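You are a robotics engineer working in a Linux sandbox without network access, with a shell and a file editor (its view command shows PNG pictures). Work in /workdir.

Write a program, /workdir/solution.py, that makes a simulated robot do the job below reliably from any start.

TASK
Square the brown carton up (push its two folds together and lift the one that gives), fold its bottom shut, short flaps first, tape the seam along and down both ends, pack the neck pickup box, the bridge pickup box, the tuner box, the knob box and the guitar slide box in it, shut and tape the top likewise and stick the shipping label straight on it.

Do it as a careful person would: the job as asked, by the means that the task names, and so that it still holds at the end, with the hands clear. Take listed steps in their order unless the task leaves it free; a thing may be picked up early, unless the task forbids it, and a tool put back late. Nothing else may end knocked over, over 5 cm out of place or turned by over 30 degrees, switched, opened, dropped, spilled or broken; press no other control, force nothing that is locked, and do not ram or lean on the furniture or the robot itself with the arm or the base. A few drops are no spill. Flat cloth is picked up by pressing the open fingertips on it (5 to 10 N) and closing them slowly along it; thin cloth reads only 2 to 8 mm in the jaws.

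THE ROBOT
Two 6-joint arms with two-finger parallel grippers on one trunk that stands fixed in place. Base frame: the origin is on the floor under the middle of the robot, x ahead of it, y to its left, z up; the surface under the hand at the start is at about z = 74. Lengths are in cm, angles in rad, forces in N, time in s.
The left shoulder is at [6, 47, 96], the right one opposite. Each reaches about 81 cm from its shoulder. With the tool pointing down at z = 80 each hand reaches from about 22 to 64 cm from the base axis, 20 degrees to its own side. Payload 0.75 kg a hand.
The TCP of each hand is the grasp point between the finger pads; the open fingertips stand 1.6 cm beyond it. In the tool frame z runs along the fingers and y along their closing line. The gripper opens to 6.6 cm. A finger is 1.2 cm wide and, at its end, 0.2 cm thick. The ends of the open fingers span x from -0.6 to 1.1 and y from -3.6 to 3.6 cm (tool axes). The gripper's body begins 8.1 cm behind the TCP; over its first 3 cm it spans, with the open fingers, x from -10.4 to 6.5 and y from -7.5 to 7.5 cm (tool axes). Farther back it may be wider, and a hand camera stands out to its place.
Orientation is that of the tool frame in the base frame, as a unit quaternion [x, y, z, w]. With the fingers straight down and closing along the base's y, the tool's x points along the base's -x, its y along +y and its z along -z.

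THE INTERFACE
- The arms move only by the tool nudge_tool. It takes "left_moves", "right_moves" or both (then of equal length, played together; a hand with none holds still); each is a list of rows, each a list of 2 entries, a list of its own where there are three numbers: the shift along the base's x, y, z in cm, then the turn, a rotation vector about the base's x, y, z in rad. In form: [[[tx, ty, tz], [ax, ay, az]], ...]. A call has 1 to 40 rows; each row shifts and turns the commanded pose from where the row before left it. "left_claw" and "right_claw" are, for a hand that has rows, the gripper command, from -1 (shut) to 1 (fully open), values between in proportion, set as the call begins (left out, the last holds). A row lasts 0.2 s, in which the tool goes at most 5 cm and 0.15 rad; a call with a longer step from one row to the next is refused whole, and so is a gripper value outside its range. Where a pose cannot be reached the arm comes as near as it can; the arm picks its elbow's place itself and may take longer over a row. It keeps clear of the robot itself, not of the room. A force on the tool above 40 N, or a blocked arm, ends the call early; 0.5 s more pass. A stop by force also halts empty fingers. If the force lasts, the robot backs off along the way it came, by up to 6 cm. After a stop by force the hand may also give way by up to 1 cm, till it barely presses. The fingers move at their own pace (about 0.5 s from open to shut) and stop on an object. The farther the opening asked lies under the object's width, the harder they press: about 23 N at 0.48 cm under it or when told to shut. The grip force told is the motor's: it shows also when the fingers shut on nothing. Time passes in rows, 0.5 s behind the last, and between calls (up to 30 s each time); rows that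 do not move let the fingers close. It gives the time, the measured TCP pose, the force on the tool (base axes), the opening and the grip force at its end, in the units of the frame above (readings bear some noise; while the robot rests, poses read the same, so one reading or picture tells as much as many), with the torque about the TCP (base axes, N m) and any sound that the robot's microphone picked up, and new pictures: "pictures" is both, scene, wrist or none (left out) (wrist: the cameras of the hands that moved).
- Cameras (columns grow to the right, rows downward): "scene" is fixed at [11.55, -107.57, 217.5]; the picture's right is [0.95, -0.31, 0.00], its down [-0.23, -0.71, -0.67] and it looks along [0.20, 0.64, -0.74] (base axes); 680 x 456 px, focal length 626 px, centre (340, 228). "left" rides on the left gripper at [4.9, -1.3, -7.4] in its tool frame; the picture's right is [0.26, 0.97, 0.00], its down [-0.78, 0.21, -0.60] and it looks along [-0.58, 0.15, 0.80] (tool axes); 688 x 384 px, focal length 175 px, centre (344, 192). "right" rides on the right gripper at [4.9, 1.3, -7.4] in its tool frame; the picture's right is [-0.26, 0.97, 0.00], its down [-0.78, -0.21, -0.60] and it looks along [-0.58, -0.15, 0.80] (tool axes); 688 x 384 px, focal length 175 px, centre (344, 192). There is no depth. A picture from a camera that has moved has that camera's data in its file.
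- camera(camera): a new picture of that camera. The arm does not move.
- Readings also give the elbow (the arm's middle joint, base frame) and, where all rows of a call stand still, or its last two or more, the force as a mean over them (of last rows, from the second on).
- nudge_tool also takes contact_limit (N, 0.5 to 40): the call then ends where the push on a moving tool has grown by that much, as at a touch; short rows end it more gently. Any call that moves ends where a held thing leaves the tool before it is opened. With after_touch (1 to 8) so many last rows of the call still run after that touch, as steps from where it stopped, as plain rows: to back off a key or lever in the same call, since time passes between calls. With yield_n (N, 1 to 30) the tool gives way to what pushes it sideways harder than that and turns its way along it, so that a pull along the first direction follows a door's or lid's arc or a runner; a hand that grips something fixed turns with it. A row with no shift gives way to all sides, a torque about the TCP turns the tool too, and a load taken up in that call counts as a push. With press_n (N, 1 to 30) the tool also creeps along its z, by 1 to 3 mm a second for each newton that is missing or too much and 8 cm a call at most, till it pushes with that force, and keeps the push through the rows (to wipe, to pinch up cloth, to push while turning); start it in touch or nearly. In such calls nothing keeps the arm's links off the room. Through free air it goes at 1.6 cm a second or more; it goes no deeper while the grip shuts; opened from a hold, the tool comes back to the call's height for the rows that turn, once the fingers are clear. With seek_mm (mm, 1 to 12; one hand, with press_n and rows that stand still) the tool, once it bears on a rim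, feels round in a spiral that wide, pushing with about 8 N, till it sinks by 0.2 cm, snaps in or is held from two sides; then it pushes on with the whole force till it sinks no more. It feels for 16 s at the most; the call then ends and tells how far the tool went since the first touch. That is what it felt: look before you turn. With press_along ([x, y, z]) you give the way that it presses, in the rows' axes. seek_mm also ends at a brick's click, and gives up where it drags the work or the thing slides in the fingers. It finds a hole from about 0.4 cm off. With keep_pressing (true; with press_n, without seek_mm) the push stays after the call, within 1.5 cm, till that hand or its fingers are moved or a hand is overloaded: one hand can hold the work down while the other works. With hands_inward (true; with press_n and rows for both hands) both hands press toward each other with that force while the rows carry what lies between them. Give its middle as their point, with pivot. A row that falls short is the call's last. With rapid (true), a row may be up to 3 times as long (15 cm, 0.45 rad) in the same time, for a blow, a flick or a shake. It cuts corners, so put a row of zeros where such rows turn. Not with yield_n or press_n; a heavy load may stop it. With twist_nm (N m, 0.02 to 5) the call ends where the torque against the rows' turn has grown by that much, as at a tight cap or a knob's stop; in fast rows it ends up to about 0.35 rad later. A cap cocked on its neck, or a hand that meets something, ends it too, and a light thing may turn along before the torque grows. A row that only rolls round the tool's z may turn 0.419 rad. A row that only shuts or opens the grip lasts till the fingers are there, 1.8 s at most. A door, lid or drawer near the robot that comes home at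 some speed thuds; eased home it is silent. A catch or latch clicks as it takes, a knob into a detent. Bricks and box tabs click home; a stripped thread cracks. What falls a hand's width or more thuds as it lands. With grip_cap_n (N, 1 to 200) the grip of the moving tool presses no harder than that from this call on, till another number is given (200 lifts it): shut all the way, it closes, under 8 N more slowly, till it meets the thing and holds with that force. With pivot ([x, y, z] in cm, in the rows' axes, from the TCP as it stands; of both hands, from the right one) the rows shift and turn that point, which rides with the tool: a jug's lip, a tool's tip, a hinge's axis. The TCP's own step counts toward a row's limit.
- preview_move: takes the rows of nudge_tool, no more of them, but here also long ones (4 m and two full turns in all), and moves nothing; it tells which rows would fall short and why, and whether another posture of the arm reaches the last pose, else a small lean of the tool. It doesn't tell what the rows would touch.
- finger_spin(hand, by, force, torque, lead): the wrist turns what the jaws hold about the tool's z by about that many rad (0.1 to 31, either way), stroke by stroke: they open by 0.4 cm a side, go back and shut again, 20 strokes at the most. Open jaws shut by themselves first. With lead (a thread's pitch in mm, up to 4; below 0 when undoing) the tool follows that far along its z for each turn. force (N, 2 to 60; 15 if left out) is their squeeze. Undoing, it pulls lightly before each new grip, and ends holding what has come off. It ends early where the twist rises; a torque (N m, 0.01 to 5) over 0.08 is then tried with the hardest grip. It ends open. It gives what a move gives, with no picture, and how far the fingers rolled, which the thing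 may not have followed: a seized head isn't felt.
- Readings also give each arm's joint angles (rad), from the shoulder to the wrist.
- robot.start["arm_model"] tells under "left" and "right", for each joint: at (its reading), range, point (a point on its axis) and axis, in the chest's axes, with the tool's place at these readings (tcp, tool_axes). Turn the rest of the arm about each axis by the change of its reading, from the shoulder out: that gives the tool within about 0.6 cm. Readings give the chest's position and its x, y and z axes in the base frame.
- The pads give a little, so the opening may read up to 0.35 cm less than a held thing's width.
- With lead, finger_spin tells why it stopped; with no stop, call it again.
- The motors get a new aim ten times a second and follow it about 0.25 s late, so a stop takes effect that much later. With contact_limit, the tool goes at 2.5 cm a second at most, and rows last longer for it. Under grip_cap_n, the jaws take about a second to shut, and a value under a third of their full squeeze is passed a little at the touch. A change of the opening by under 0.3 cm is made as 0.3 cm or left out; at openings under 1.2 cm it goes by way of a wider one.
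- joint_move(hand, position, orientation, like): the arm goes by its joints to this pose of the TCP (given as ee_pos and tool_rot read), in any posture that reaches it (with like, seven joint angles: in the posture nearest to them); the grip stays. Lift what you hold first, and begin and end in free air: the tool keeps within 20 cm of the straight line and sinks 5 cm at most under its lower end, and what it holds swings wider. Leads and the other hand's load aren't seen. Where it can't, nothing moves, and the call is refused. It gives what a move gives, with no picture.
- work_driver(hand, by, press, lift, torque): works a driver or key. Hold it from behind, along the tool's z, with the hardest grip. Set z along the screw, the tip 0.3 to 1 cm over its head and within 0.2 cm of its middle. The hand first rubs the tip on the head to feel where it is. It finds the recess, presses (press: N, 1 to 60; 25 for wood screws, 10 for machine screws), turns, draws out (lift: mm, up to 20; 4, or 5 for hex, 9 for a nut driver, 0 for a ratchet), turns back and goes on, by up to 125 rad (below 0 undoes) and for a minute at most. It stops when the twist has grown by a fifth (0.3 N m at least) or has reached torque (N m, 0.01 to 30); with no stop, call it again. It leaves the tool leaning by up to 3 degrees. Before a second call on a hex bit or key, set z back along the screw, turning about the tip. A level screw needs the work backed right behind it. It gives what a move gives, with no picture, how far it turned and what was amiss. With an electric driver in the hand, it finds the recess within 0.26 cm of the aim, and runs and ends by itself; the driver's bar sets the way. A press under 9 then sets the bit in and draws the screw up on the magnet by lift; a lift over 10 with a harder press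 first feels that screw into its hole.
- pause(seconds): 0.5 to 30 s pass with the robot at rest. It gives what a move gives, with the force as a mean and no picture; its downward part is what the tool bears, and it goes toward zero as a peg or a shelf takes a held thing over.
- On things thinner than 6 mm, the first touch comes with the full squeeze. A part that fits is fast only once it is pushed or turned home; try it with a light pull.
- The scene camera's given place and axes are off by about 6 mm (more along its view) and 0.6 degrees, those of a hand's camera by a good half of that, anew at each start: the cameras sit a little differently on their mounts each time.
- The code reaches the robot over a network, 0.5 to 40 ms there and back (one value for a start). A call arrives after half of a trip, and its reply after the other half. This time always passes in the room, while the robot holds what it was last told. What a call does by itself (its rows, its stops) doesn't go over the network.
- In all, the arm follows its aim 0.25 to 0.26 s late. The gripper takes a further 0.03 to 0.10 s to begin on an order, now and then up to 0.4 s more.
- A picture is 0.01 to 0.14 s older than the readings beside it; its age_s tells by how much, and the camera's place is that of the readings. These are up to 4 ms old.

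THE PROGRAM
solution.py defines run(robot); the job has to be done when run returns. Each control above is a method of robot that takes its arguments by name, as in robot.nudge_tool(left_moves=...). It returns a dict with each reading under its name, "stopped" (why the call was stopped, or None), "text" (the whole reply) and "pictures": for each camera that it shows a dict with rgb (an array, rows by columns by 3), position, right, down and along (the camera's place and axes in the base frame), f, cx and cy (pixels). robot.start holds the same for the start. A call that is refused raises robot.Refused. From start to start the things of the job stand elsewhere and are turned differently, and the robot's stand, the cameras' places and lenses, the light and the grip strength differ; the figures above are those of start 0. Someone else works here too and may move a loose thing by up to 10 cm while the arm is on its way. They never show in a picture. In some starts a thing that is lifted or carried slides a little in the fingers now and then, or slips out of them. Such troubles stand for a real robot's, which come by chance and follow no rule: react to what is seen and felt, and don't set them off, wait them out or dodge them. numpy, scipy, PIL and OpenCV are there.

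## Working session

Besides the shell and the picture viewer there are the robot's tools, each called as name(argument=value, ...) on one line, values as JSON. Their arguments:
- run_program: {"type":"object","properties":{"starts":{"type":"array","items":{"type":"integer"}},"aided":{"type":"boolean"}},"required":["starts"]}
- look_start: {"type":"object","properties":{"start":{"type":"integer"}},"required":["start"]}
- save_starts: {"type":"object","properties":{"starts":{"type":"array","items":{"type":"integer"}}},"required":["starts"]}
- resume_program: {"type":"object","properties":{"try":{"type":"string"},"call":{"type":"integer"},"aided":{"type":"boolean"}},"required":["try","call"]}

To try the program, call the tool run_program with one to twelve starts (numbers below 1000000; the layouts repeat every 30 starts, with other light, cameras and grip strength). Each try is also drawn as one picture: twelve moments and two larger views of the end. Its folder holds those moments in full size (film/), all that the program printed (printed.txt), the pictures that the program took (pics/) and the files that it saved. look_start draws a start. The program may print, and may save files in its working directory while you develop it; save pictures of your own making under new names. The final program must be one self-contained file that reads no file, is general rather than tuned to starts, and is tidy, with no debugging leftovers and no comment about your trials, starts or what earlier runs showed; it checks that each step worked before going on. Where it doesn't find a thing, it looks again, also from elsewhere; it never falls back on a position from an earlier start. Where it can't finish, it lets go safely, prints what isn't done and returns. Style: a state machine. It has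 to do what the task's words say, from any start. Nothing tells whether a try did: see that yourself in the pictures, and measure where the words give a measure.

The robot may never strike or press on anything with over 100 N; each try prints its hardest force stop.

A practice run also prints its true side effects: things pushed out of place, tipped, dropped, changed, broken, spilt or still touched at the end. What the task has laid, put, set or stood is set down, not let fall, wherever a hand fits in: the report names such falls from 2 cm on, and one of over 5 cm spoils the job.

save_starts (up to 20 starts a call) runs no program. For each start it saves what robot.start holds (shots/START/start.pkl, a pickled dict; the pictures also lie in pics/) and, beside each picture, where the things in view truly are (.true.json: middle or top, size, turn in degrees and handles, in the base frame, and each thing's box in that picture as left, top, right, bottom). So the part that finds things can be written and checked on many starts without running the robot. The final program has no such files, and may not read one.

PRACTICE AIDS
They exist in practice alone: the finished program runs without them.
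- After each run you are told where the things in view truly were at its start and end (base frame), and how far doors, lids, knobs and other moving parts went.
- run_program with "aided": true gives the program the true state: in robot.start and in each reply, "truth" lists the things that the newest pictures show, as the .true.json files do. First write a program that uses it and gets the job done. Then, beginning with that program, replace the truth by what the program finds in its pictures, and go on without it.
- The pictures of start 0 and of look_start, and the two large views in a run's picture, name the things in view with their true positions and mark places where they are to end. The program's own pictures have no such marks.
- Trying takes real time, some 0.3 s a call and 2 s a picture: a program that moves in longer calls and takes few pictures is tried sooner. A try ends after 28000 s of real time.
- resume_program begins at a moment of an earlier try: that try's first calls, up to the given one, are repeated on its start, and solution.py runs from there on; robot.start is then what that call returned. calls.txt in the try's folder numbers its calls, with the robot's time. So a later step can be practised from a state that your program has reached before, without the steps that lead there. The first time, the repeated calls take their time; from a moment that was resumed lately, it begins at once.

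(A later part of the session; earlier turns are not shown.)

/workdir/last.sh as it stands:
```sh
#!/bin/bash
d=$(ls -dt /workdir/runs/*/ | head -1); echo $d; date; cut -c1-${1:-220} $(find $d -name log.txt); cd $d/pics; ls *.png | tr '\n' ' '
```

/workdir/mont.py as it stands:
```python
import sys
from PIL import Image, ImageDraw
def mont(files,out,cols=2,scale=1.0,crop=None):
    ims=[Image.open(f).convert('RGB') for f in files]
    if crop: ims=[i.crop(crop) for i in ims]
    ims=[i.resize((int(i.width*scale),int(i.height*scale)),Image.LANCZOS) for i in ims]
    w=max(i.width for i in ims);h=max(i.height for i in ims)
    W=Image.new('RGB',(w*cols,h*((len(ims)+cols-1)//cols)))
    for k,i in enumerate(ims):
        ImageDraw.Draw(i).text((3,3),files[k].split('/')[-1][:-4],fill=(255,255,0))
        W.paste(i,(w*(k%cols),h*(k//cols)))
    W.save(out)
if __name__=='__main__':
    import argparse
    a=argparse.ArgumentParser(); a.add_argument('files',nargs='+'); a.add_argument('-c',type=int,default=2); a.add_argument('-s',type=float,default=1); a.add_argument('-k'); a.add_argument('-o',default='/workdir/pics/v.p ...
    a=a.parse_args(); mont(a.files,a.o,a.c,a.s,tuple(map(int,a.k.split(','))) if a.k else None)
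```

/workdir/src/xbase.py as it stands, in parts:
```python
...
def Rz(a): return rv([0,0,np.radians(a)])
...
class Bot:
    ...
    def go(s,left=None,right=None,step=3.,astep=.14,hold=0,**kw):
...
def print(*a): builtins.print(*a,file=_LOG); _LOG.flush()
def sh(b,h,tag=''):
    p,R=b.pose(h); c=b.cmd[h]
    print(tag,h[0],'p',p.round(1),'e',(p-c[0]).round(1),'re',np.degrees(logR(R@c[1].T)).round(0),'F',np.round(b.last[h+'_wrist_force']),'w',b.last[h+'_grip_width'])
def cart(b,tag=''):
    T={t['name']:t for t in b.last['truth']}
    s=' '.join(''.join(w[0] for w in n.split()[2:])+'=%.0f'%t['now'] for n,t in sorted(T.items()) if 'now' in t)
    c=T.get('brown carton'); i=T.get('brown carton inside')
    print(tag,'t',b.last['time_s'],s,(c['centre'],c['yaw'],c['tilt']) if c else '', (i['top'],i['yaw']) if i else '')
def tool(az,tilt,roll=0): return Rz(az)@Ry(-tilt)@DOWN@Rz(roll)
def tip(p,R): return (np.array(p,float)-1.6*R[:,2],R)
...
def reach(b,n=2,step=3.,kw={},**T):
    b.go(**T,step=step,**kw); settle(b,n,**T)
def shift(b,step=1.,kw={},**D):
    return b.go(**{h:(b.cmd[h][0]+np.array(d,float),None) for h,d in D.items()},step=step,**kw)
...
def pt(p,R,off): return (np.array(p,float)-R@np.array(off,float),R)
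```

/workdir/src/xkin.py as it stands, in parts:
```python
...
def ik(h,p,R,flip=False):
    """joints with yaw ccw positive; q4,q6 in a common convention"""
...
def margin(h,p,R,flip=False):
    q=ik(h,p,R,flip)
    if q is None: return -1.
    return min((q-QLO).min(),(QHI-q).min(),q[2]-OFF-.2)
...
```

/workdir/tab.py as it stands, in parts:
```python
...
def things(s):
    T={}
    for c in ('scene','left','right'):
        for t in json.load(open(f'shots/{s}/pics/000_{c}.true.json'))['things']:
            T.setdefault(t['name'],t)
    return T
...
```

run_program(starts=[9], aided=true)

```text
start 9: the program ran to its end; ended at 28 s after 21 calls; force stops 3, the hardest at 43 N; side effects: ship carton left bottom is still touched; picture: runs/013_start9/film.png
truly, at the start (base frame, cm): brown carton middle [43.8, 14.0, 74.2], turned -90.0 degrees; neck pickup box middle [50.1, 52.0, 75.8], turned -2.0 degrees; brown carton inside top [39.3, 14.0, 82.3], turned -90.0 degrees; bridge pickup box middle [35.5, 34.9, 75.8], turned 162.0 degrees; tuner box middle [28.7, 44.9, 75.7], turned 91.0 degrees; knob box middle [61.7, 25.6, 75.3], turned -106.0 degrees; guitar slide box middle [45.7, -43.9, 75.5], turned 77.0 degrees; shipping label middle [54.3, 38.0, 81.5], turned -90.0 degrees; brown carton back bottom flap middle [34.7, -2.0, 75.1], turned to 0.0 degrees (shut 90.0, open 0.0); brown carton right bottom flap middle [35.1, -5.0, 74.5], turned to -0.0 degrees (shut 90.0, open 0.0); label feeder middle [56.9, 38.0, 77.7], turned -90.0 degrees; brown carton front bottom flap middle [34.7, 14.0, 74.2], turned to 0.0 degrees (shut 90.0, open 0.0); brown carton back wall middle [43.8, -2.0, 75.1], turned to 178.0 degrees (shut 90.0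, open 0.0); brown carton left bottom flap middle [35.1, 17.0, 74.8], turned to 0.0 degrees (shut 90.0, open 0.0); brown carton right wall middle [43.8, -5.0, 74.5], turned to 2.0 degrees (shut 90.0, open 0.0); brown carton left wall middle [43.8, 17.0, 74.8], turned to 2.0 degrees (shut 90.0, open 0.0)
truly, at the end (base frame, cm): neck pickup box middle [50.1, 52.0, 75.8], turned -2.0 degrees; brown carton inside top [42.4, 6.3, 86.9], turned -86.0 degrees; tuner box middle [28.7, 44.9, 75.7], turned 91.0 degrees; guitar slide box middle [45.7, -43.9, 75.5], turned 77.0 degrees; shipping label middle [54.3, 38.0, 81.5], turned -90.0 degrees; brown carton front bottom flap middle [37.6, 7.6, 78.9], turned to 0.0 degrees (shut 90.0, open 0.0); brown carton left bottom flap middle [37.8, 10.5, 80.2], turned to -0.5 degrees (shut 90.0, open 0.0); red tape gun middle [46.8, -25.0, 76.9], turned 5.0 degrees; brown carton right bottom flap middle [39.3, -11.0, 75.5], turned to 0.0 degrees (shut 90.0, open 0.0); brown carton left wall middle [46.5, 11.1, 80.2], turned to 2.0 degrees (shut 90.0, open 0.0); brown carton back bottom flap middle [38.7, -8.2, 76.7], turned to 0.0 degrees (shut 90.0, open 0.0); brown carton back wall middle [47.8, -7.6, 76.7], turned to 178.0 degrees (shut 90.0, open 0.0); brown carton back top flap middle [56.9, -7.0, 76.7], turned to 0.0 degrees (shut 90.0, open 0.0); brown carton left top flap middle [55.3, 11.7, 80.1], turned to 0.0 degrees (shut 90.0, open 0.0); brown carton front top flap middle [55.8, 8.9, 78.9], turned to 0.1 degrees (shut 90.0, open 0.0); label feeder middle [56.9, 38.0, 77.7], turned -90.0 degrees
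truly, parts that move: brown carton back bottom flap turns from 90 (shut) to 0 (open) degrees: 0 at the start, 0 to 0 on the way, 0 at the end; brown carton right bottom flap turns from 90 (shut) to 0 (open) degrees: -0 at the start, -0 to -0 on the way, 0 at the end; brown carton front bottom flap turns from 90 (shut) to 0 (open) degrees: 0 at the start, -0.1 to 0 on the way, 0 at the end; brown carton back wall turns from 90 (shut) to 0 (open) degrees: 178 at the start, 178 to 178 on the way, 178 at the end; brown carton left bottom flap turns from 90 (shut) to 0 (open) degrees: 0 at the start, -1.1 to 0.7 on the way, -0.5 at the end; brown carton right wall turns from 90 (shut) to 0 (open) degrees: 2 at the start, 2 to 2 on the way, 2 at the end; brown carton left wall turns from 90 (shut) to 0 (open) degrees: 2 at the start, 2 to 2 on the way, 2 at the end; brown carton right top flap turns from 90 (shut) to 0 (open) degrees: -0 at the start, -0 to 0.1 on the way, 0.1 at the end
```

```bash
/workdir/last.sh 200 | grep -v TXT
```

```text
/workdir/runs/013_start9/
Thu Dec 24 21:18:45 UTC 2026
[[-1.    0.    0.  ]
 [-0.    0.64 -0.77]
 [-0.   -0.77 -0.64]] [-0.6   0.53  2.18 -1.77  0.7   1.01]
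 l p [33.  13.1 79.2] e [-0.1  0.4  0.2] re [0. 0. 1.] F [-6.  4.  9.] w 6.57
 r p [ 39.9 -13.9  76. ] e [-0.4 -0.5  0.6] re [ 1.  0. -0.] F [-7. -7.  2.] w 0.0
 t 6.2 bbf=0 btf=0 bw=178 fbf=-0 lbf=0 lw=2 rbf=-0 rtf=-0 rw=2  ([39.3, 14.0, 82.3], -90.0)
 l p [33.1 13.2 79.1] e [-0.   0.4  0.6] re [-0.  1.  2.] F [-8. 10. 17.] w 6.5
 t 7.2 bbf=0 btf=0 bw=178 fbf=-0 lbf=0 lw=2 rbf=-0 rtf=-0 rw=2  ([39.3, 14.0, 82.3], -90.0)
 l p [33.1 13.2 79. ] e [0.  0.4 1. ] re [-1.  1.  2.] F [-13.  18.  29.] w 6.38
 t 8.1 bbf=0 btf=0 bw=178 fbf=-0 lbf=1 lw=2 rbf=-0 rtf=-0 rw=2  ([39.4, 14.0, 82.3], -90.0)
STOP stopped in row 2 (left hand): the force on the tool passed its limit at 43 N (the readings are from after the stop); the commanded pose is now the measured one
 l p [33.2 13.1 79.1] e [0. 0. 0.] re [0. 0. 0.] F [2. 1. 5.] w 6.5
 t 9.1 bbf=0 btf=0 bw=178 fbf=-0 lbf=0 lw=2 rbf=-0 rtf=-0 rw=2  ([39.4, 13.9, 82.4], -90.0)
 l p [33.2 13.1 79.1] e [ 0.  -0.   0.5] re [-0. -0.  0.] F [-4.  7. 13.] w 6.5
 t 10.1 bbf=0 btf=0 bw=178 fbf=-0 lbf=0 lw=2 rbf=-0 rtf=-0 rw=2  ([39.4, 13.8, 82.3], -90.0)
 l p [33.6 12.2 79.1] e [0.4 1.  0.4] re [-0.  0.  1.] F [-13.  22.  22.] w 6.5
 t 11.6 bbf=0 btf=0 bw=178 fbf=-0 lbf=1 lw=2 rbf=-0 rtf=-0 rw=2  ([39.8, 13.0, 82.3], -89.0)
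STOP stopped in row 5 (left hand): the force on the tool passed its limit at 40 N (the readings are from after the stop); the commanded pose is now the measured one
 l p [34.1 10.9 79.2] e [0. 0. 0.] re [0. 0. 0.] F [ 3. -2.  1.] w 6.57
 t 13.3 bbf=0 btf=0 bw=178 fbf=-0 lbf=0 lw=2 rbf=-0 rtf=-0 rw=2  ([40.3, 11.9, 82.3], -88.0)
 l p [34.3 10.  79.2] e [ 0.2  1.1 -0.1] re [1. 0. 1.] F [-9. 14.  8.] w 6.61
 t 14.8 bbf=0 btf=0 bw=178 fbf=-0 lbf=0 lw=2 rbf=-0 rtf=-0 rw=2  ([40.5, 11.2, 82.4], -87.0)
 l p [34.8  8.7 79.2] e [ 0.7  1.8 -0.2] re [1. 0. 2.] F [-12.  23.  14.] w 6.61
 t 16.4 bbf=0 btf=0 bw=178 fbf=-0 lbf=0 lw=2 rbf=-0 rtf=-0 rw=2  ([41.0, 10.0, 82.3], -86.0)
STOP stopped in row 4 (left hand): the force on the tool passed its limit at 40 N (the readings are from after the stop); the commanded pose is now the measured one
 l p [35.1  8.1 79.1] e [0. 0. 0.] re [0. 0. 0.] F [1. 1. 4.] w 6.57
 t 17.7 bbf=0 btf=0 bw=178 fbf=-0 lbf=0 lw=2 rbf=-0 rtf=-0 rw=2  ([41.2, 9.4, 82.3], -86.0)
 l p [35.3  7.2 79.2] e [ 0.3  1.1 -0.1] re [1. 0. 1.] F [-11.  19.  11.] w 6.61
 t 19.2 bbf=0 btf=0 bw=178 fbf=-0 lbf=0 lw=2 rbf=-0 rtf=-0 rw=2  ([41.5, 8.7, 82.3], -85.0)
 l p [35.   6.6 79.4] e [-0.3  0.5 -1.1] re [1. 1. 0.] F [ 1.  2. -5.] w 6.61
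 t 22.9 bbf=0 btf=0 bw=178 fbf=0 lbf=-1 lw=2 rbf=-0 rtf=-0 rw=2  ([41.2, 8.0, 82.4], -86.0)
 l p [35.1  6.5 80.4] e [-0.6  0.4 -1.3] re [ 1.  1. -0.] F [-1.  1. -7.] w 6.61
 t 24.1 bbf=0 btf=0 bw=178 fbf=0 lbf=-1 lw=2 rbf=0 rtf=0 rw=2  ([41.3, 7.6, 83.4], -86.0)
 l p [35.2  6.4 81.5] e [-0.7  0.3 -1.3] re [ 1.  1. -0.] F [-0. -0. -7.] w 6.61
 t 25.2 bbf=0 btf=0 bw=178 fbf=0 lbf=-1 lw=2 rbf=0 rtf=0 rw=2  ([41.5, 7.1, 84.5], -86.0)
 l p [35.5  6.3 82.7] e [-0.7  0.2 -1.3] re [ 1.  1. -0.] F [-0.  0. -7.] w 6.61
 t 26.4 bbf=0 btf=0 bw=178 fbf=0 lbf=-0 lw=2 rbf=0 rtf=0 rw=2  ([41.9, 6.7, 85.7], -86.0)
 l p [36.   6.3 84. ] e [-0.6  0.2 -1.3] re [ 1.  1. -0.] F [-1. -0. -7.] w 6.61
 t 27.5 bbf=0 btf=0 bw=178 fbf=0 lbf=-0 lw=2 rbf=0 rtf=0 rw=2  ([42.4, 6.4, 86.9], -86.0)
rel t 28.3 bbf=0 btf=0 bw=178 fbf=0 ftf=0 lbf=-0 ltf=0 lw=2 rbf=0  ([42.4, 6.3, 86.9], -86.0)
000_left.png 000_right.png 000_scene.png 001_left.png 001_right.png 001_scene.png 013_left.png 016_left.png 025_left.png 025_scene.png 
```

```bash
cd /workdir/runs/013_start9/pics; python3 /workdir/mont.py 013_left.png 016_left.png 025_left.png 025_scene.png -c 2 -s 1.1
```

```text
(no output)
```

View /workdir/pics/v.png

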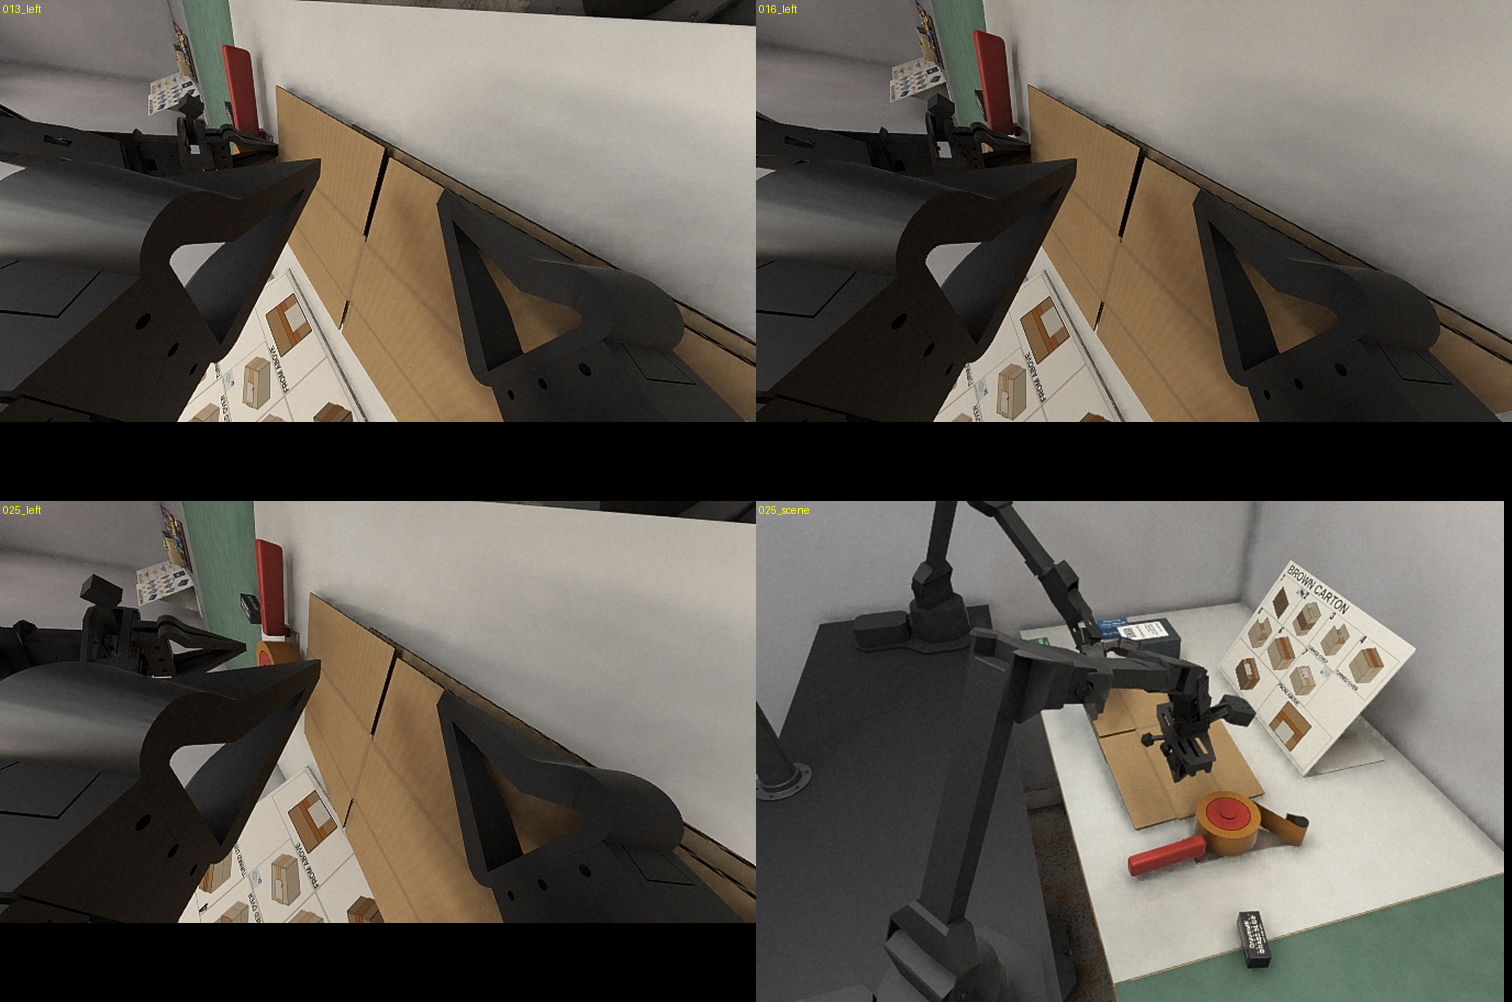

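```bash
cd /workdir && cat > src/e4.py <<'E'
def run(robot):
    b=Bot(robot)
    C=np.array([43.8,14.0,74.]); yaw=-90; U=Rz(yaw)@[1,0,0]; V=Rz(yaw+90)@[1,0,0]; W=np.array([0,0,1.])
    P=lambda u,v,w: C+u*U+v*V+w*W
    RL=tool(-40,25,0)
    RR=tool(0,8,90)
    b.go(left=tip(P(-2,0,8),RL),right=tip(P(17,-15,8),RR),left_claw=-1,right_claw=-1,pictures='both')
    reach(b,left=tip(P(-2,0,1.2),RL),right=tip(P(17,-14.5,.6),RR),step=1.5); sh(b,'left');sh(b,'right'); cart(b)
    shift(b,left=-W*.8,right=V*2.2,step=.4); sh(b,'left');sh(b,'right'); cart(b)
    for a in (10,20,30,45,60,80,100):
        t=np.radians(a); r=7.
        b.go(right=tip(P(17,-5-r*np.cos(t),1.+r*np.sin(t)),tool(0,8+a*.5,90)),step=.6); sh(b,'right'); cart(b,a)
    b.go(right=tip(P(17,-14,12),tool(0,40,90)),pictures='both'); cart(b,'rel')
    b.go(right=(None,None),hold=15); cart(b,'rel')
E
cat src/xbase.py src/xkin.py src/e4.py > solution.py
```

```text
(no output)
```

run_program(starts=[9], aided=true)

```text
start 9: the program ran to its end; ended at 21 s after 14 calls; force stops 0; side effects: ship carton left is still touched; picture: runs/014_start9/film.png
truly, at the start (base frame, cm): brown carton middle [43.8, 14.0, 74.2], turned -90.0 degrees; neck pickup box middle [50.1, 52.0, 75.8], turned -2.0 degrees; brown carton inside top [39.3, 14.0, 82.3], turned -90.0 degrees; bridge pickup box middle [35.5, 34.9, 75.8], turned 162.0 degrees; tuner box middle [28.7, 44.9, 75.7], turned 91.0 degrees; knob box middle [61.7, 25.6, 75.3], turned -106.0 degrees; guitar slide box middle [45.7, -43.9, 75.5], turned 77.0 degrees; shipping label middle [54.3, 38.0, 81.5], turned -90.0 degrees; brown carton back bottom flap middle [34.7, -2.0, 75.1], turned to 0.0 degrees (shut 90.0, open 0.0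); brown carton right bottom flap middle [35.1, -5.0, 74.5], turned to -0.0 degrees (shut 90.0, open 0.0); label feeder middle [56.9, 38.0, 77.7], turned -90.0 degrees; brown carton front bottom flap middle [34.7, 14.0, 74.2], turned to 0.0 degrees (shut 90.0, open 0.0); brown carton back wall middle [43.8, -2.0, 75.1], turned to 178.0 degrees (shut 90.0, open 0.0); brown carton left bottom flap middle [35.1, 17.0, 74.8], turned to 0.0 degrees (shut 90.0, open 0.0); brown carton right wall middle [43.8, -5.0, 74.5], turned to 2.0 degrees (shut 90.0, open 0.0); brown carton left wall middle [43.8, 17.0, 74.8], turned to 2.0 degrees (shut 90.0, open 0.0)
truly, at the end (base frame, cm): neck pickup box middle [50.1, 52.0, 75.8], turned -2.0 degrees; brown carton inside top [39.7, 13.7, 82.3], turned -90.0 degrees; bridge pickup box middle [35.5, 34.9, 75.8], turned 162.0 degrees; tuner box middle [28.7, 44.9, 75.7], turned 91.0 degrees; knob box middle [61.7, 25.6, 75.3], turned -106.0 degrees; guitar slide box middle [45.7, -43.9, 75.5], turned 77.0 degrees; shipping label middle [54.3, 38.0, 81.5], turned -90.0 degrees; brown carton left wall middle [44.2, 16.7, 74.8], turned to 2.0 degrees (shut 90.0, open 0.0); brown carton left bottom flap middle [35.4, 16.7, 74.8], turned to 0.0 degrees (shut 90.0, open 0.0); brown carton front bottom flap middle [35.1, 13.7, 74.2], turned to 0.1 degrees (shut 90.0, open 0.0); brown carton left top flap middle [52.9, 16.8, 74.8], turned to 0.0 degrees (shut 90.0, open 0.0); brown carton back bottom flap middle [35.2, -2.3, 75.2], turned to -0.5 degrees (shut 90.0, open 0.0); brown carton right bottom flap middle [35.6, -5.3, 74.4], turned to -0.0 degrees (shut 90.0, open 0.0); brown carton back wall middle [44.3, -2.3, 75.1], turned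 to 178.0 degrees (shut 90.0, open 0.0); brown carton back top flap middle [53.5, -2.2, 75.1], turned to 0.0 degrees (shut 90.0, open 0.0); brown carton right wall middle [44.3, -5.3, 74.5], turned to 2.0 degrees (shut 90.0, open 0.0)
truly, parts that move: brown carton back bottom flap turns from 90 (shut) to 0 (open) degrees: 0 at the start, -5 to 0.5 on the way, -0.5 at the end; brown carton right bottom flap turns from 90 (shut) to 0 (open) degrees: -0 at the start, -0.1 to -0 on the way, -0 at the end; brown carton front bottom flap turns from 90 (shut) to 0 (open) degrees: 0 at the start, 0 to 0.1 on the way, 0.1 at the end; brown carton back wall turns from 90 (shut) to 0 (open) degrees: 178 at the start, 178 to 178 on the way, 178 at the end; brown carton left bottom flap turns from 90 (shut) to 0 (open) degrees: 0 at the start, 0 to 0 on the way, 0 at the end; brown carton right wall turns from 90 (shut) to 0 (open) degrees: 2 at the start, 2 to 2 on the way, 2 at the end; brown carton left wall turns from 90 (shut) to 0 (open) degrees: 2 at the start, 2 to 2 on the way, 2 at the end; brown carton left top flap turns from 90 (shut) to 0 (open) degrees: 0 at the start, 0 to 0 on the way, 0 at the end
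```

```bash
/workdir/last.sh 200 | grep -v TXT
```

```text
/workdir/runs/014_start9/
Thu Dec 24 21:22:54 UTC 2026
 l p [43.3 16.6 76.9] e [-0.1  0.3  0.8] re [-1. -0.  0.] F [-10.   8.  17.] w 0.0
 r p [29.2 -3.1 76.2] e [-0.  -0.2  0.8] re [-1. -1.  0.] F [0. 1. 3.] w 0.0
 t 6.5 bbf=0 btf=0 bw=178 fbf=0 lbf=0 ltf=0 lw=2 rbf=-0 rtf=-0 rw=2  ([39.3, 14.0, 82.3], -90.0)
 l p [43.4 16.4 76.8] e [0.1 0.2 1.5] re [-1. -1.  0.] F [-13.  13.  30.] w 0.0
 r p [30.4 -3.4 75.8] e [-1.  -0.5  0.4] re [-2. -0.  0.] F [-10. -15.   6.] w 0.0
 t 8.3 bbf=0 btf=0 bw=178 fbf=0 lbf=0 ltf=0 lw=2 rbf=-0 rtf=-0 rw=2  ([39.4, 13.9, 82.3], -90.0)
 r p [30.7 -3.4 76.6] e [-0.9 -0.5 -1.2] re [-2.  0.  0.] F [ 3. 11. -9.] w 0.0
10 t 9.6 bbf=-5 btf=0 bw=178 fbf=0 lbf=0 ltf=0 lw=2 rbf=-0 rtf=-0 rw=2  ([39.6, 13.9, 82.3], -90.0)
 r p [31.4 -3.5 78.2] e [-0.3 -0.5 -0.7] re [-2.  0. -0.] F [ 4. 12. -5.] w 0.0
20 t 10.6 bbf=-0 btf=0 bw=178 fbf=0 lbf=0 ltf=0 lw=2 rbf=-0 rtf=-0 rw=2  ([39.6, 13.8, 82.3], -90.0)
 r p [32.  -3.4 79.3] e [-0.1 -0.5 -0.6] re [-2.  0. -0.] F [ 5. 11. -4.] w 0.0
30 t 11.7 bbf=-0 btf=0 bw=178 fbf=0 lbf=0 ltf=0 lw=2 rbf=-0 rtf=-0 rw=2  ([39.6, 13.8, 82.3], -90.0)
 r p [32.  -3.4 79.4] e [-1.  -0.5 -2. ] re [-2.  7. -0.] F [ 3.  8. -6.] w 0.0
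45 t 12.4 bbf=-0 btf=0 bw=178 fbf=0 lbf=0 ltf=0 lw=2 rbf=-0 rtf=-0 rw=2  ([39.6, 13.8, 82.3], -90.0)
 r p [32.6 -3.6 79.7] e [-1.8 -0.6 -2.6] re [-3. 13.  0.] F [ 3.  6. -6.] w 0.0
60 t 13.6 bbf=-0 btf=0 bw=178 fbf=0 lbf=0 ltf=0 lw=2 rbf=-0 rtf=-0 rw=2  ([39.7, 13.8, 82.3], -90.0)
 r p [33.7 -3.4 80.5] e [-2.7 -0.4 -2.4] re [-4. 21.  1.] F [-1. -3. -2.] w 0.0
80 t 14.9 bbf=-0 btf=0 bw=178 fbf=0 lbf=0 ltf=0 lw=2 rbf=-0 rtf=-0 rw=2  ([39.7, 13.8, 82.3], -90.0)
 r p [35.1 -3.  81.6] e [-3.6  0.  -1.2] re [-4. 28.  1.] F [-4. -9.  2.] w 0.0
100 t 16.3 bbf=-0 btf=0 bw=178 fbf=0 lbf=0 ltf=0 lw=2 rbf=-0 rtf=-0 rw=2  ([39.7, 13.7, 82.3], -90.0)
rel t 17.6 bbf=-0 btf=0 bw=178 fbf=0 lbf=0 ltf=0 lw=2 rbf=-0 rw=2  ([39.7, 13.7, 82.3], -90.0)
rel t 21.4 bbf=-0 btf=0 bw=178 fbf=0 lbf=0 ltf=0 lw=2 rbf=-0 rw=2  ([39.7, 13.7, 82.3], -90.0)
000_left.png 000_right.png 000_scene.png 001_left.png 001_right.png 001_scene.png 015_right.png 015_scene.png 
```

```bash
cd /workdir; ls; cat src/xbase.py; cat src/xkin.py; cat src/e4.py; cat last.sh; cat mont.py; cat util.py; cat tab.py
```

```text
last.sh
mont.py
pics
runs
shots
solution.py
src
start0
tab.py
util.py
import numpy as np, json, pickle
from scipy.spatial.transform import Rotation as Rot
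np.set_printoptions(precision=2, suppress=True, linewidth=170)
DOWN = np.diag([-1., 1., -1.])
def rv(v): return Rot.from_rotvec(v).as_matrix()
def Rz(a): return rv([0,0,np.radians(a)])
def Ry(a): return rv([0,np.radians(a),0])
def Rx(a): return rv([np.radians(a),0,0])
def logR(R): return Rot.from_matrix(R).as_rotvec()
def frame(z, x):
    z=np.array(z,float); z/=np.linalg.norm(z); x=np.array(x,float); x=x-z*(x@z); x/=np.linalg.norm(x)
    return np.column_stack([x,np.cross(z,x),z])
class Bot:
    def __init__(s, robot):
        s.r=robot; s.last=robot.start; s.n=0
        s.cmd={h:s.pose(h) for h in ('left','right')}
        s.truth={}
        s.log=[]
        s.upd(robot.start)
    def upd(s,o):
        s.last=o
        for t in o.get('truth',[]) or []:
            if isinstance(t,dict): s.truth[t['name']]=t
    def pose(s,h):
        return np.array(s.last[h+'_ee_pos'],float), Rot.from_quat(s.last[h+'_tool_rot']).as_matrix()
    def rows(s,a,b,n):
        return [[((b[0]-a[0])/n).tolist(), (logR(b[1]@a[1].T)/n).tolist()]]*n
    def show(s,h,tag=''):
        p,R=s.pose(h); c=s.cmd[h]
        print(tag,h,'t',s.last['time_s'],'p',p,'err',p-c[0],'rerr',np.degrees(logR(R@c[1].T)),'F',s.last[h+'_wrist_force'],'T',s.last[h+'_ft_torque'],'w',s.last[h+'_grip_width'],s.last[h+'_finger_force'],'q',np.array(s.last[h+'_joint angles']), s.last['stopped'] or '')
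    def go(s,left=None,right=None,step=3.,astep=.14,hold=0,**kw):
        T={h:t for h,t in (('left',left),('right',right)) if t is not None}
        for h,t in T.items():
            T[h]=(s.cmd[h][0] if t[0] is None else np.array(t[0],float), s.cmd[h][1] if t[1] is None else t[1])
        n=max([1]+[int(np.ceil(max(np.linalg.norm(t[0]-s.cmd[h][0])/step,np.linalg.norm(logR(t[1]@s.cmd[h][1].T))/astep))) for h,t in T.items()])
        rows={h:s.rows(s.cmd[h],t,n)+[[[0,0,0],[0,0,0]]]*hold for h,t in T.items()}
        n+=hold
        for i in range(0,n,40):
            k=dict(kw)
            if i+40<n: k.pop('pictures',None)
            o=s.r.nudge_tool(**{h+'_moves':r[i:i+40] for h,r in rows.items()},**k)
            s.upd(o)
            if not o['stopped'] and i+40>=n: s.cmd.update(T)
            s.log.append((dict(s.cmd),{k:v for k,v in o.items() if k not in('text','pictures')})); pickle.dump(s.log,open('calls.pkl','wb'))
            if o['stopped']:
                for h in T: s.cmd[h]=s.pose(h)
                print('STOP',o['stopped'])
                return o
        s.cmd.update(T)
        return o
import builtins
_LOG=open('log.txt','w')
def print(*a): builtins.print(*a,file=_LOG); _LOG.flush()
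def sh(b,h,tag=''):
    p,R=b.pose(h); c=b.cmd[h]
    print(tag,h[0],'p',p.round(1),'e',(p-c[0]).round(1),'re',np.degrees(logR(R@c[1].T)).round(0),'F',np.round(b.last[h+'_wrist_force']),'w',b.last[h+'_grip_width'])
def cart(b,tag=''):
    T={t['name']:t for t in b.last['truth']}
    s=' '.join(''.join(w[0] for w in n.split()[2:])+'=%.0f'%t['now'] for n,t in sorted(T.items()) if 'now' in t)
    c=T.get('brown carton'); i=T.get('brown carton inside')
    print(tag,'t',b.last['time_s'],s,(c['centre'],c['yaw'],c['tilt']) if c else '', (i['top'],i['yaw']) if i else '')
def tool(az,tilt,roll=0): return Rz(az)@Ry(-tilt)@DOWN@Rz(roll)
def tip(p,R): return (np.array(p,float)-1.6*R[:,2],R)
def settle(b,n=2,tol=.2,g=.9,**T):
    for i in range(n):
        N={}
        for h,t in T.items():
            p,R=b.pose(h); e=t[0]-p; r=logR(t[1]@R.T)
            if np.linalg.norm(e)>tol or np.linalg.norm(r)>.02: N[h]=(b.cmd[h][0]+g*e, rv(g*r)@b.cmd[h][1])
        if not N: break
        b.go(**N)
def reach(b,n=2,step=3.,kw={},**T):
    b.go(**T,step=step,**kw); settle(b,n,**T)
def shift(b,step=1.,kw={},**D):
    return b.go(**{h:(b.cmd[h][0]+np.array(d,float),None) for h,d in D.items()},step=step,**kw)
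Z=[[0,0,0],[0,0,0]]
def raw(b,**kw):
    o=b.r.nudge_tool(**kw); b.upd(o)
    if o['stopped']: print('STOP',o['stopped'])
    extra=[l for l in o['text'].split('\n') if not l.startswith(('left_','right_','time_s','chest','left joints','right joints','truth'))]
    if extra: print('  TXT',extra)
    return o
def sync(b,*hs):
    for h in hs: b.cmd[h]=b.pose(h)
def pt(p,R,off): return (np.array(p,float)-R@np.array(off,float),R)
SH={'left':np.array([6.,47.,96.]),'right':np.array([6.,-47.,96.])}
L1,L2,L3,OFF=30.59,30.0,19.98,0.1965
QLO=np.array([-3.054,-1.815,0.035,-3.054,-1.83,-3.054]); QHI=np.array([3.054,1.2217,3.106,3.054,2.199,3.054])
def ik(h,p,R,flip=False):
    """joints with yaw ccw positive; q4,q6 in a common convention"""
    w=np.array(p,float)-L3*R[:,2]-SH[h]
    yaw=np.arctan2(w[1],w[0]); r=np.hypot(w[0],w[1]); d=np.hypot(r,w[2])
    c=(d*d-L1*L1-L2*L2)/(2*L1*L2)
    if abs(c)>1: return None
    e=np.arccos(c); a=np.arctan2(r,w[2])-np.arctan2(L2*np.sin(e),L1+L2*np.cos(e))
    q2=a-OFF; q3=e+OFF
    F=rv([0,0,yaw])@rv([0,q2+q3,0])
    M=F.T@R
    q5=np.arccos(np.clip(M[2,2],-1,1)); q4=np.arctan2(M[1,2],M[0,2]); q6=np.arctan2(M[2,1],-M[2,0])
    if flip:
        q5=-q5; q4=(q4+2*np.pi)%(2*np.pi)-np.pi; q6=(q6+2*np.pi)%(2*np.pi)-np.pi
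    return np.array([yaw,q2,q3,q4,q5,q6])
def margin(h,p,R,flip=False):
    q=ik(h,p,R,flip)
    if q is None: return -1.
    return min((q-QLO).min(),(QHI-q).min(),q[2]-OFF-.2)
CAM={'left':(np.array([4.9,-1.3,-7.4]),np.array([[.26,.97,0],[-.78,.21,-.6],[-.58,.15,.8]])),'right':(np.array([4.9,1.3,-7.4]),np.array([[-.26,.97,0],[-.78,-.21,-.6],[-.58,-.15,.8]]))}
def aim(h,tgt,dist,R,px=(344,120)):
    c,A=CAM[h]; d=A.T@np.array([(px[0]-344)/175,(px[1]-192)/175,1]); d/=np.linalg.norm(d)
    return np.array(tgt,float)-R@(c+dist*d),R
def run(robot):
    b=Bot(robot)
    C=np.array([43.8,14.0,74.]); yaw=-90; U=Rz(yaw)@[1,0,0]; V=Rz(yaw+90)@[1,0,0]; W=np.array([0,0,1.])
    P=lambda u,v,w: C+u*U+v*V+w*W
    RL=tool(-40,25,0)
    RR=tool(0,8,90)
    b.go(left=tip(P(-2,0,8),RL),right=tip(P(17,-15,8),RR),left_claw=-1,right_claw=-1,pictures='both')
    reach(b,left=tip(P(-2,0,1.2),RL),right=tip(P(17,-14.5,.6),RR),step=1.5); sh(b,'left');sh(b,'right'); cart(b)
    shift(b,left=-W*.8,right=V*2.2,step=.4); sh(b,'left');sh(b,'right'); cart(b)
    for a in (10,20,30,45,60,80,100):
        t=np.radians(a); r=7.
        b.go(right=tip(P(17,-5-r*np.cos(t),1.+r*np.sin(t)),tool(0,8+a*.5,90)),step=.6); sh(b,'right'); cart(b,a)
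    b.go(right=tip(P(17,-14,12),tool(0,40,90)),pictures='both'); cart(b,'rel')
    b.go(right=(None,None),hold=15); cart(b,'rel')
#!/bin/bash
d=$(ls -dt /workdir/runs/*/ | head -1); echo $d; date; cut -c1-${1:-220} $(find $d -name log.txt); cd $d/pics; ls *.png | tr '\n' ' '
import sys
from PIL import Image, ImageDraw
def mont(files,out,cols=2,scale=1.0,crop=None):
    ims=[Image.open(f).convert('RGB') for f in files]
    if crop: ims=[i.crop(crop) for i in ims]
    ims=[i.resize((int(i.width*scale),int(i.height*scale)),Image.LANCZOS) for i in ims]
    w=max(i.width for i in ims);h=max(i.height for i in ims)
    W=Image.new('RGB',(w*cols,h*((len(ims)+cols-1)//cols)))
    for k,i in enumerate(ims):
        ImageDraw.Draw(i).text((3,3),files[k].split('/')[-1][:-4],fill=(255,255,0))
        W.paste(i,(w*(k%cols),h*(k//cols)))
    W.save(out)
if __name__=='__main__':
    import argparse
    a=argparse.ArgumentParser(); a.add_argument('files',nargs='+'); a.add_argument('-c',type=int,default=2); a.add_argument('-s',type=float,default=1); a.add_argument('-k'); a.add_argument('-o',default='/workdir/pics/v.png')
    a=a.parse_args(); mont(a.files,a.o,a.c,a.s,tuple(map(int,a.k.split(','))) if a.k else None)
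import numpy as np, json, cv2
from PIL import Image
exec(open('/workdir/src/xbase.py').read()); exec(open('/workdir/src/xkin.py').read())
def load(f):
    f=f[:-4] if f.endswith('.png') else f
    c={k:(np.array(v) if isinstance(v,list) else v) for k,v in json.load(open(f+'.json')).items()}
    c['rgb']=np.array(Image.open(f+'.png').convert('RGB')); return c
def proj(c,P):
    d=np.asarray(P,float)-c['position']; z=d@c['along']
    return np.stack([c['cx']+c['f']*(d@c['right'])/z,c['cy']+c['f']*(d@c['down'])/z],-1)
def back(c,u,v,z):
    d=c['along']+c['right']*(u-c['cx'])/c['f']+c['down']*(v-c['cy'])/c['f']
    return c['position']+d*(z-c['position'][2])/d[2]
def rect(c,o,yaw,z,xr,yr,k=25,grid=True):
    xs=np.arange(xr[0],xr[1],1/k); ys=np.arange(yr[1],yr[0],-1/k)
    X,Y=np.meshgrid(xs,ys); P=np.stack([X,Y,0*X],-1)@Rz(yaw).T+[o[0],o[1],z]
    uv=(proj(c,P)-.5).astype(np.float32); im=cv2.remap(c['rgb'],uv[...,0],uv[...,1],cv2.INTER_CUBIC)
    if grid:
        for x in range(int(xr[0]),int(xr[1])):
            for y in range(int(yr[0]),int(yr[1])):
                cv2.circle(im,(int((x-xr[0])*k),int((yr[1]-y)*k)),2 if x%5==0 and y%5==0 else 1,(0,0,255) if x or y else (0,255,0),-1)
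    return im
import json,pickle,numpy as np
def things(s):
    T={}
    for c in ('scene','left','right'):
        for t in json.load(open(f'shots/{s}/pics/000_{c}.true.json'))['things']:
            T.setdefault(t['name'],t)
    return T
if __name__=='__main__':
    names=set()
    for s in range(30):
        T=things(s); names|=set(T)
    print(names)
    for n in ['brown carton inside','red tape gun','shipping label','neck pickup box','bridge pickup box','tuner box','knob box','guitar slide box']:
        print(n)
        for s in range(30):
            t=things(s).get(n)
            if t: print('  ',s,t.get('centre',t.get('top')),t['size'],t['yaw'],t.get('handles',''), end=';' if s%2==0 else '\n')
            else: print('  ',s,None)
```

View /workdir/start0/pics/000_scene.png

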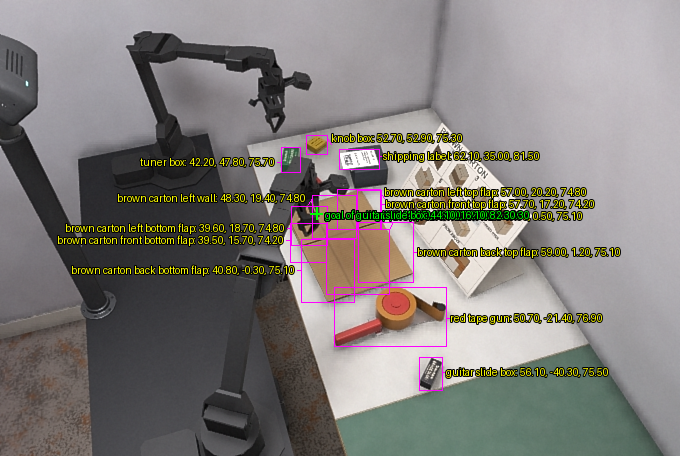

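```bash
cd /workdir; cat > /tmp/c.py <<'E'
from util import *
from tab import things
import builtins
T=things(0)
for n in ['red tape gun','brown carton','brown carton inside','shipping label']: builtins.print(T[n])
C=np.array([48.6,16.4,74.]); yaw=-85; U=Rz(yaw)@[1,0,0]; V=Rz(yaw+90)@[1,0,0]; W=np.array([0,0,1.])
P=lambda u,v,w: C+u*U+v*V+w*W
for az in (5,-10,-25):
  for roll in (90,-90):
    R=tool(az,45,roll); p,_=pt(P(2,-12,.5),R,(.25,-3.3*np.sign(roll),1.6)); builtins.print('L',az,roll,ik('left',p,R),margin('left',p,R))
for az in (95,80,60):
  for roll in (90,-90):
    R=tool(az,20,roll); p,_=pt(P(27,-3,.1),R,(.25,-3.3*np.sign(roll),1.6)); builtins.print('R',az,roll,ik('right',p,R),margin('right',p,R))
E
PYTHONPATH=. python3 /tmp/c.py
```

```text
Traceback (most recent call last):
  File "/tmp/c.py", line 1, in <module>
    from util import *
  File "/workdir/util.py", line 1, in <module>
    import numpy as np, json, cv2
ModuleNotFoundError: No module named 'cv2'
```

```bash
cd /workdir; echo $PYTHONPATH; which python3 python; cp /tmp/c.py c.py; python3 c.py
```

```text
/bin/python3
/bin/python
{'name': 'red tape gun', 'centre': [50.7, -21.4, 76.9], 'size': [30.7, 12.5, 5.8], 'yaw': 6.0, 'tilt': 0, 'foot_top_z': [74.0, 79.8], 'handles': [[41.5, -24.1, 76.9]], 'box': [334, 287, 446, 346]}Traceback (most recent call last):
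  File "/workdir/c.py", line 5, in <module>
    for n in ['red tape gun','brown carton','brown carton inside','shipping label']: builtins.print(T[n])
                                                                                                    ~^^^
KeyError: 'brown carton'
```

```bash
cd /workdir; sed -i "s/builtins.print(T\[n\])/builtins.print(T.get(n))/" c.py; python3 c.py
```

```text
{'name': 'red tape gun', 'centre': [50.7, -21.4, 76.9], 'size': [30.7, 12.5, 5.8], 'yaw': 6.0, 'tilt': 0, 'foot_top_z': [74.0, 79.8], 'handles': [[41.5, -24.1, 76.9]], 'box': [334, 287, 446, 346]}
None
{'name': 'brown carton inside', 'top': [44.1, 16.1, 82.3], 'size': [20.8, 14.8], 'yaw': -85.0}
{'name': 'shipping label', 'centre': [62.1, 35.0, 81.5], 'size': [7.6, 11.4, 0.0], 'yaw': -97.0, 'tilt': 0, 'foot_top_z': [81.4, 81.6], 'box': [339, 149, 379, 169]}
L 5 90 [-1.1   0.62  1.92  1.3   0.75 -0.69] 0.5968471658557692
L 5 -90 [-1.09  0.62  1.94  1.32  0.74  2.44] 0.6054330525447137
L -10 90 [-1.05  0.57  2.04  1.63  0.58 -0.78] 0.649286713308067
L -10 -90 [-1.04  0.57  2.06  1.65  0.57  2.35] 0.6558209315239328
L -25 90 [-0.98  0.54  2.13  2.1   0.44 -0.98] 0.686653429681054
L -25 -90 [-0.97  0.53  2.14  2.13  0.44  2.14] 0.6907444415507679
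R 95 90 [0.64 0.89 1.19 0.38 0.91 0.35] 0.3294957624575331
R 95 -90 [ 0.65  0.88  1.22  0.38  0.89 -2.8 ] 0.2555882880860887
R 80 90 [0.66 0.86 1.25 0.33 0.79 0.63] 0.35929394857247254
R 80 -90 [ 0.66  0.85  1.27  0.33  0.78 -2.51] 0.37000129445408125
R 60 90 [0.68 0.84 1.31 0.2  0.68 1.07] 0.3861824097608818
R 60 -90 [ 0.69  0.83  1.32  0.19  0.68 -2.06] 0.3916050133646859
```

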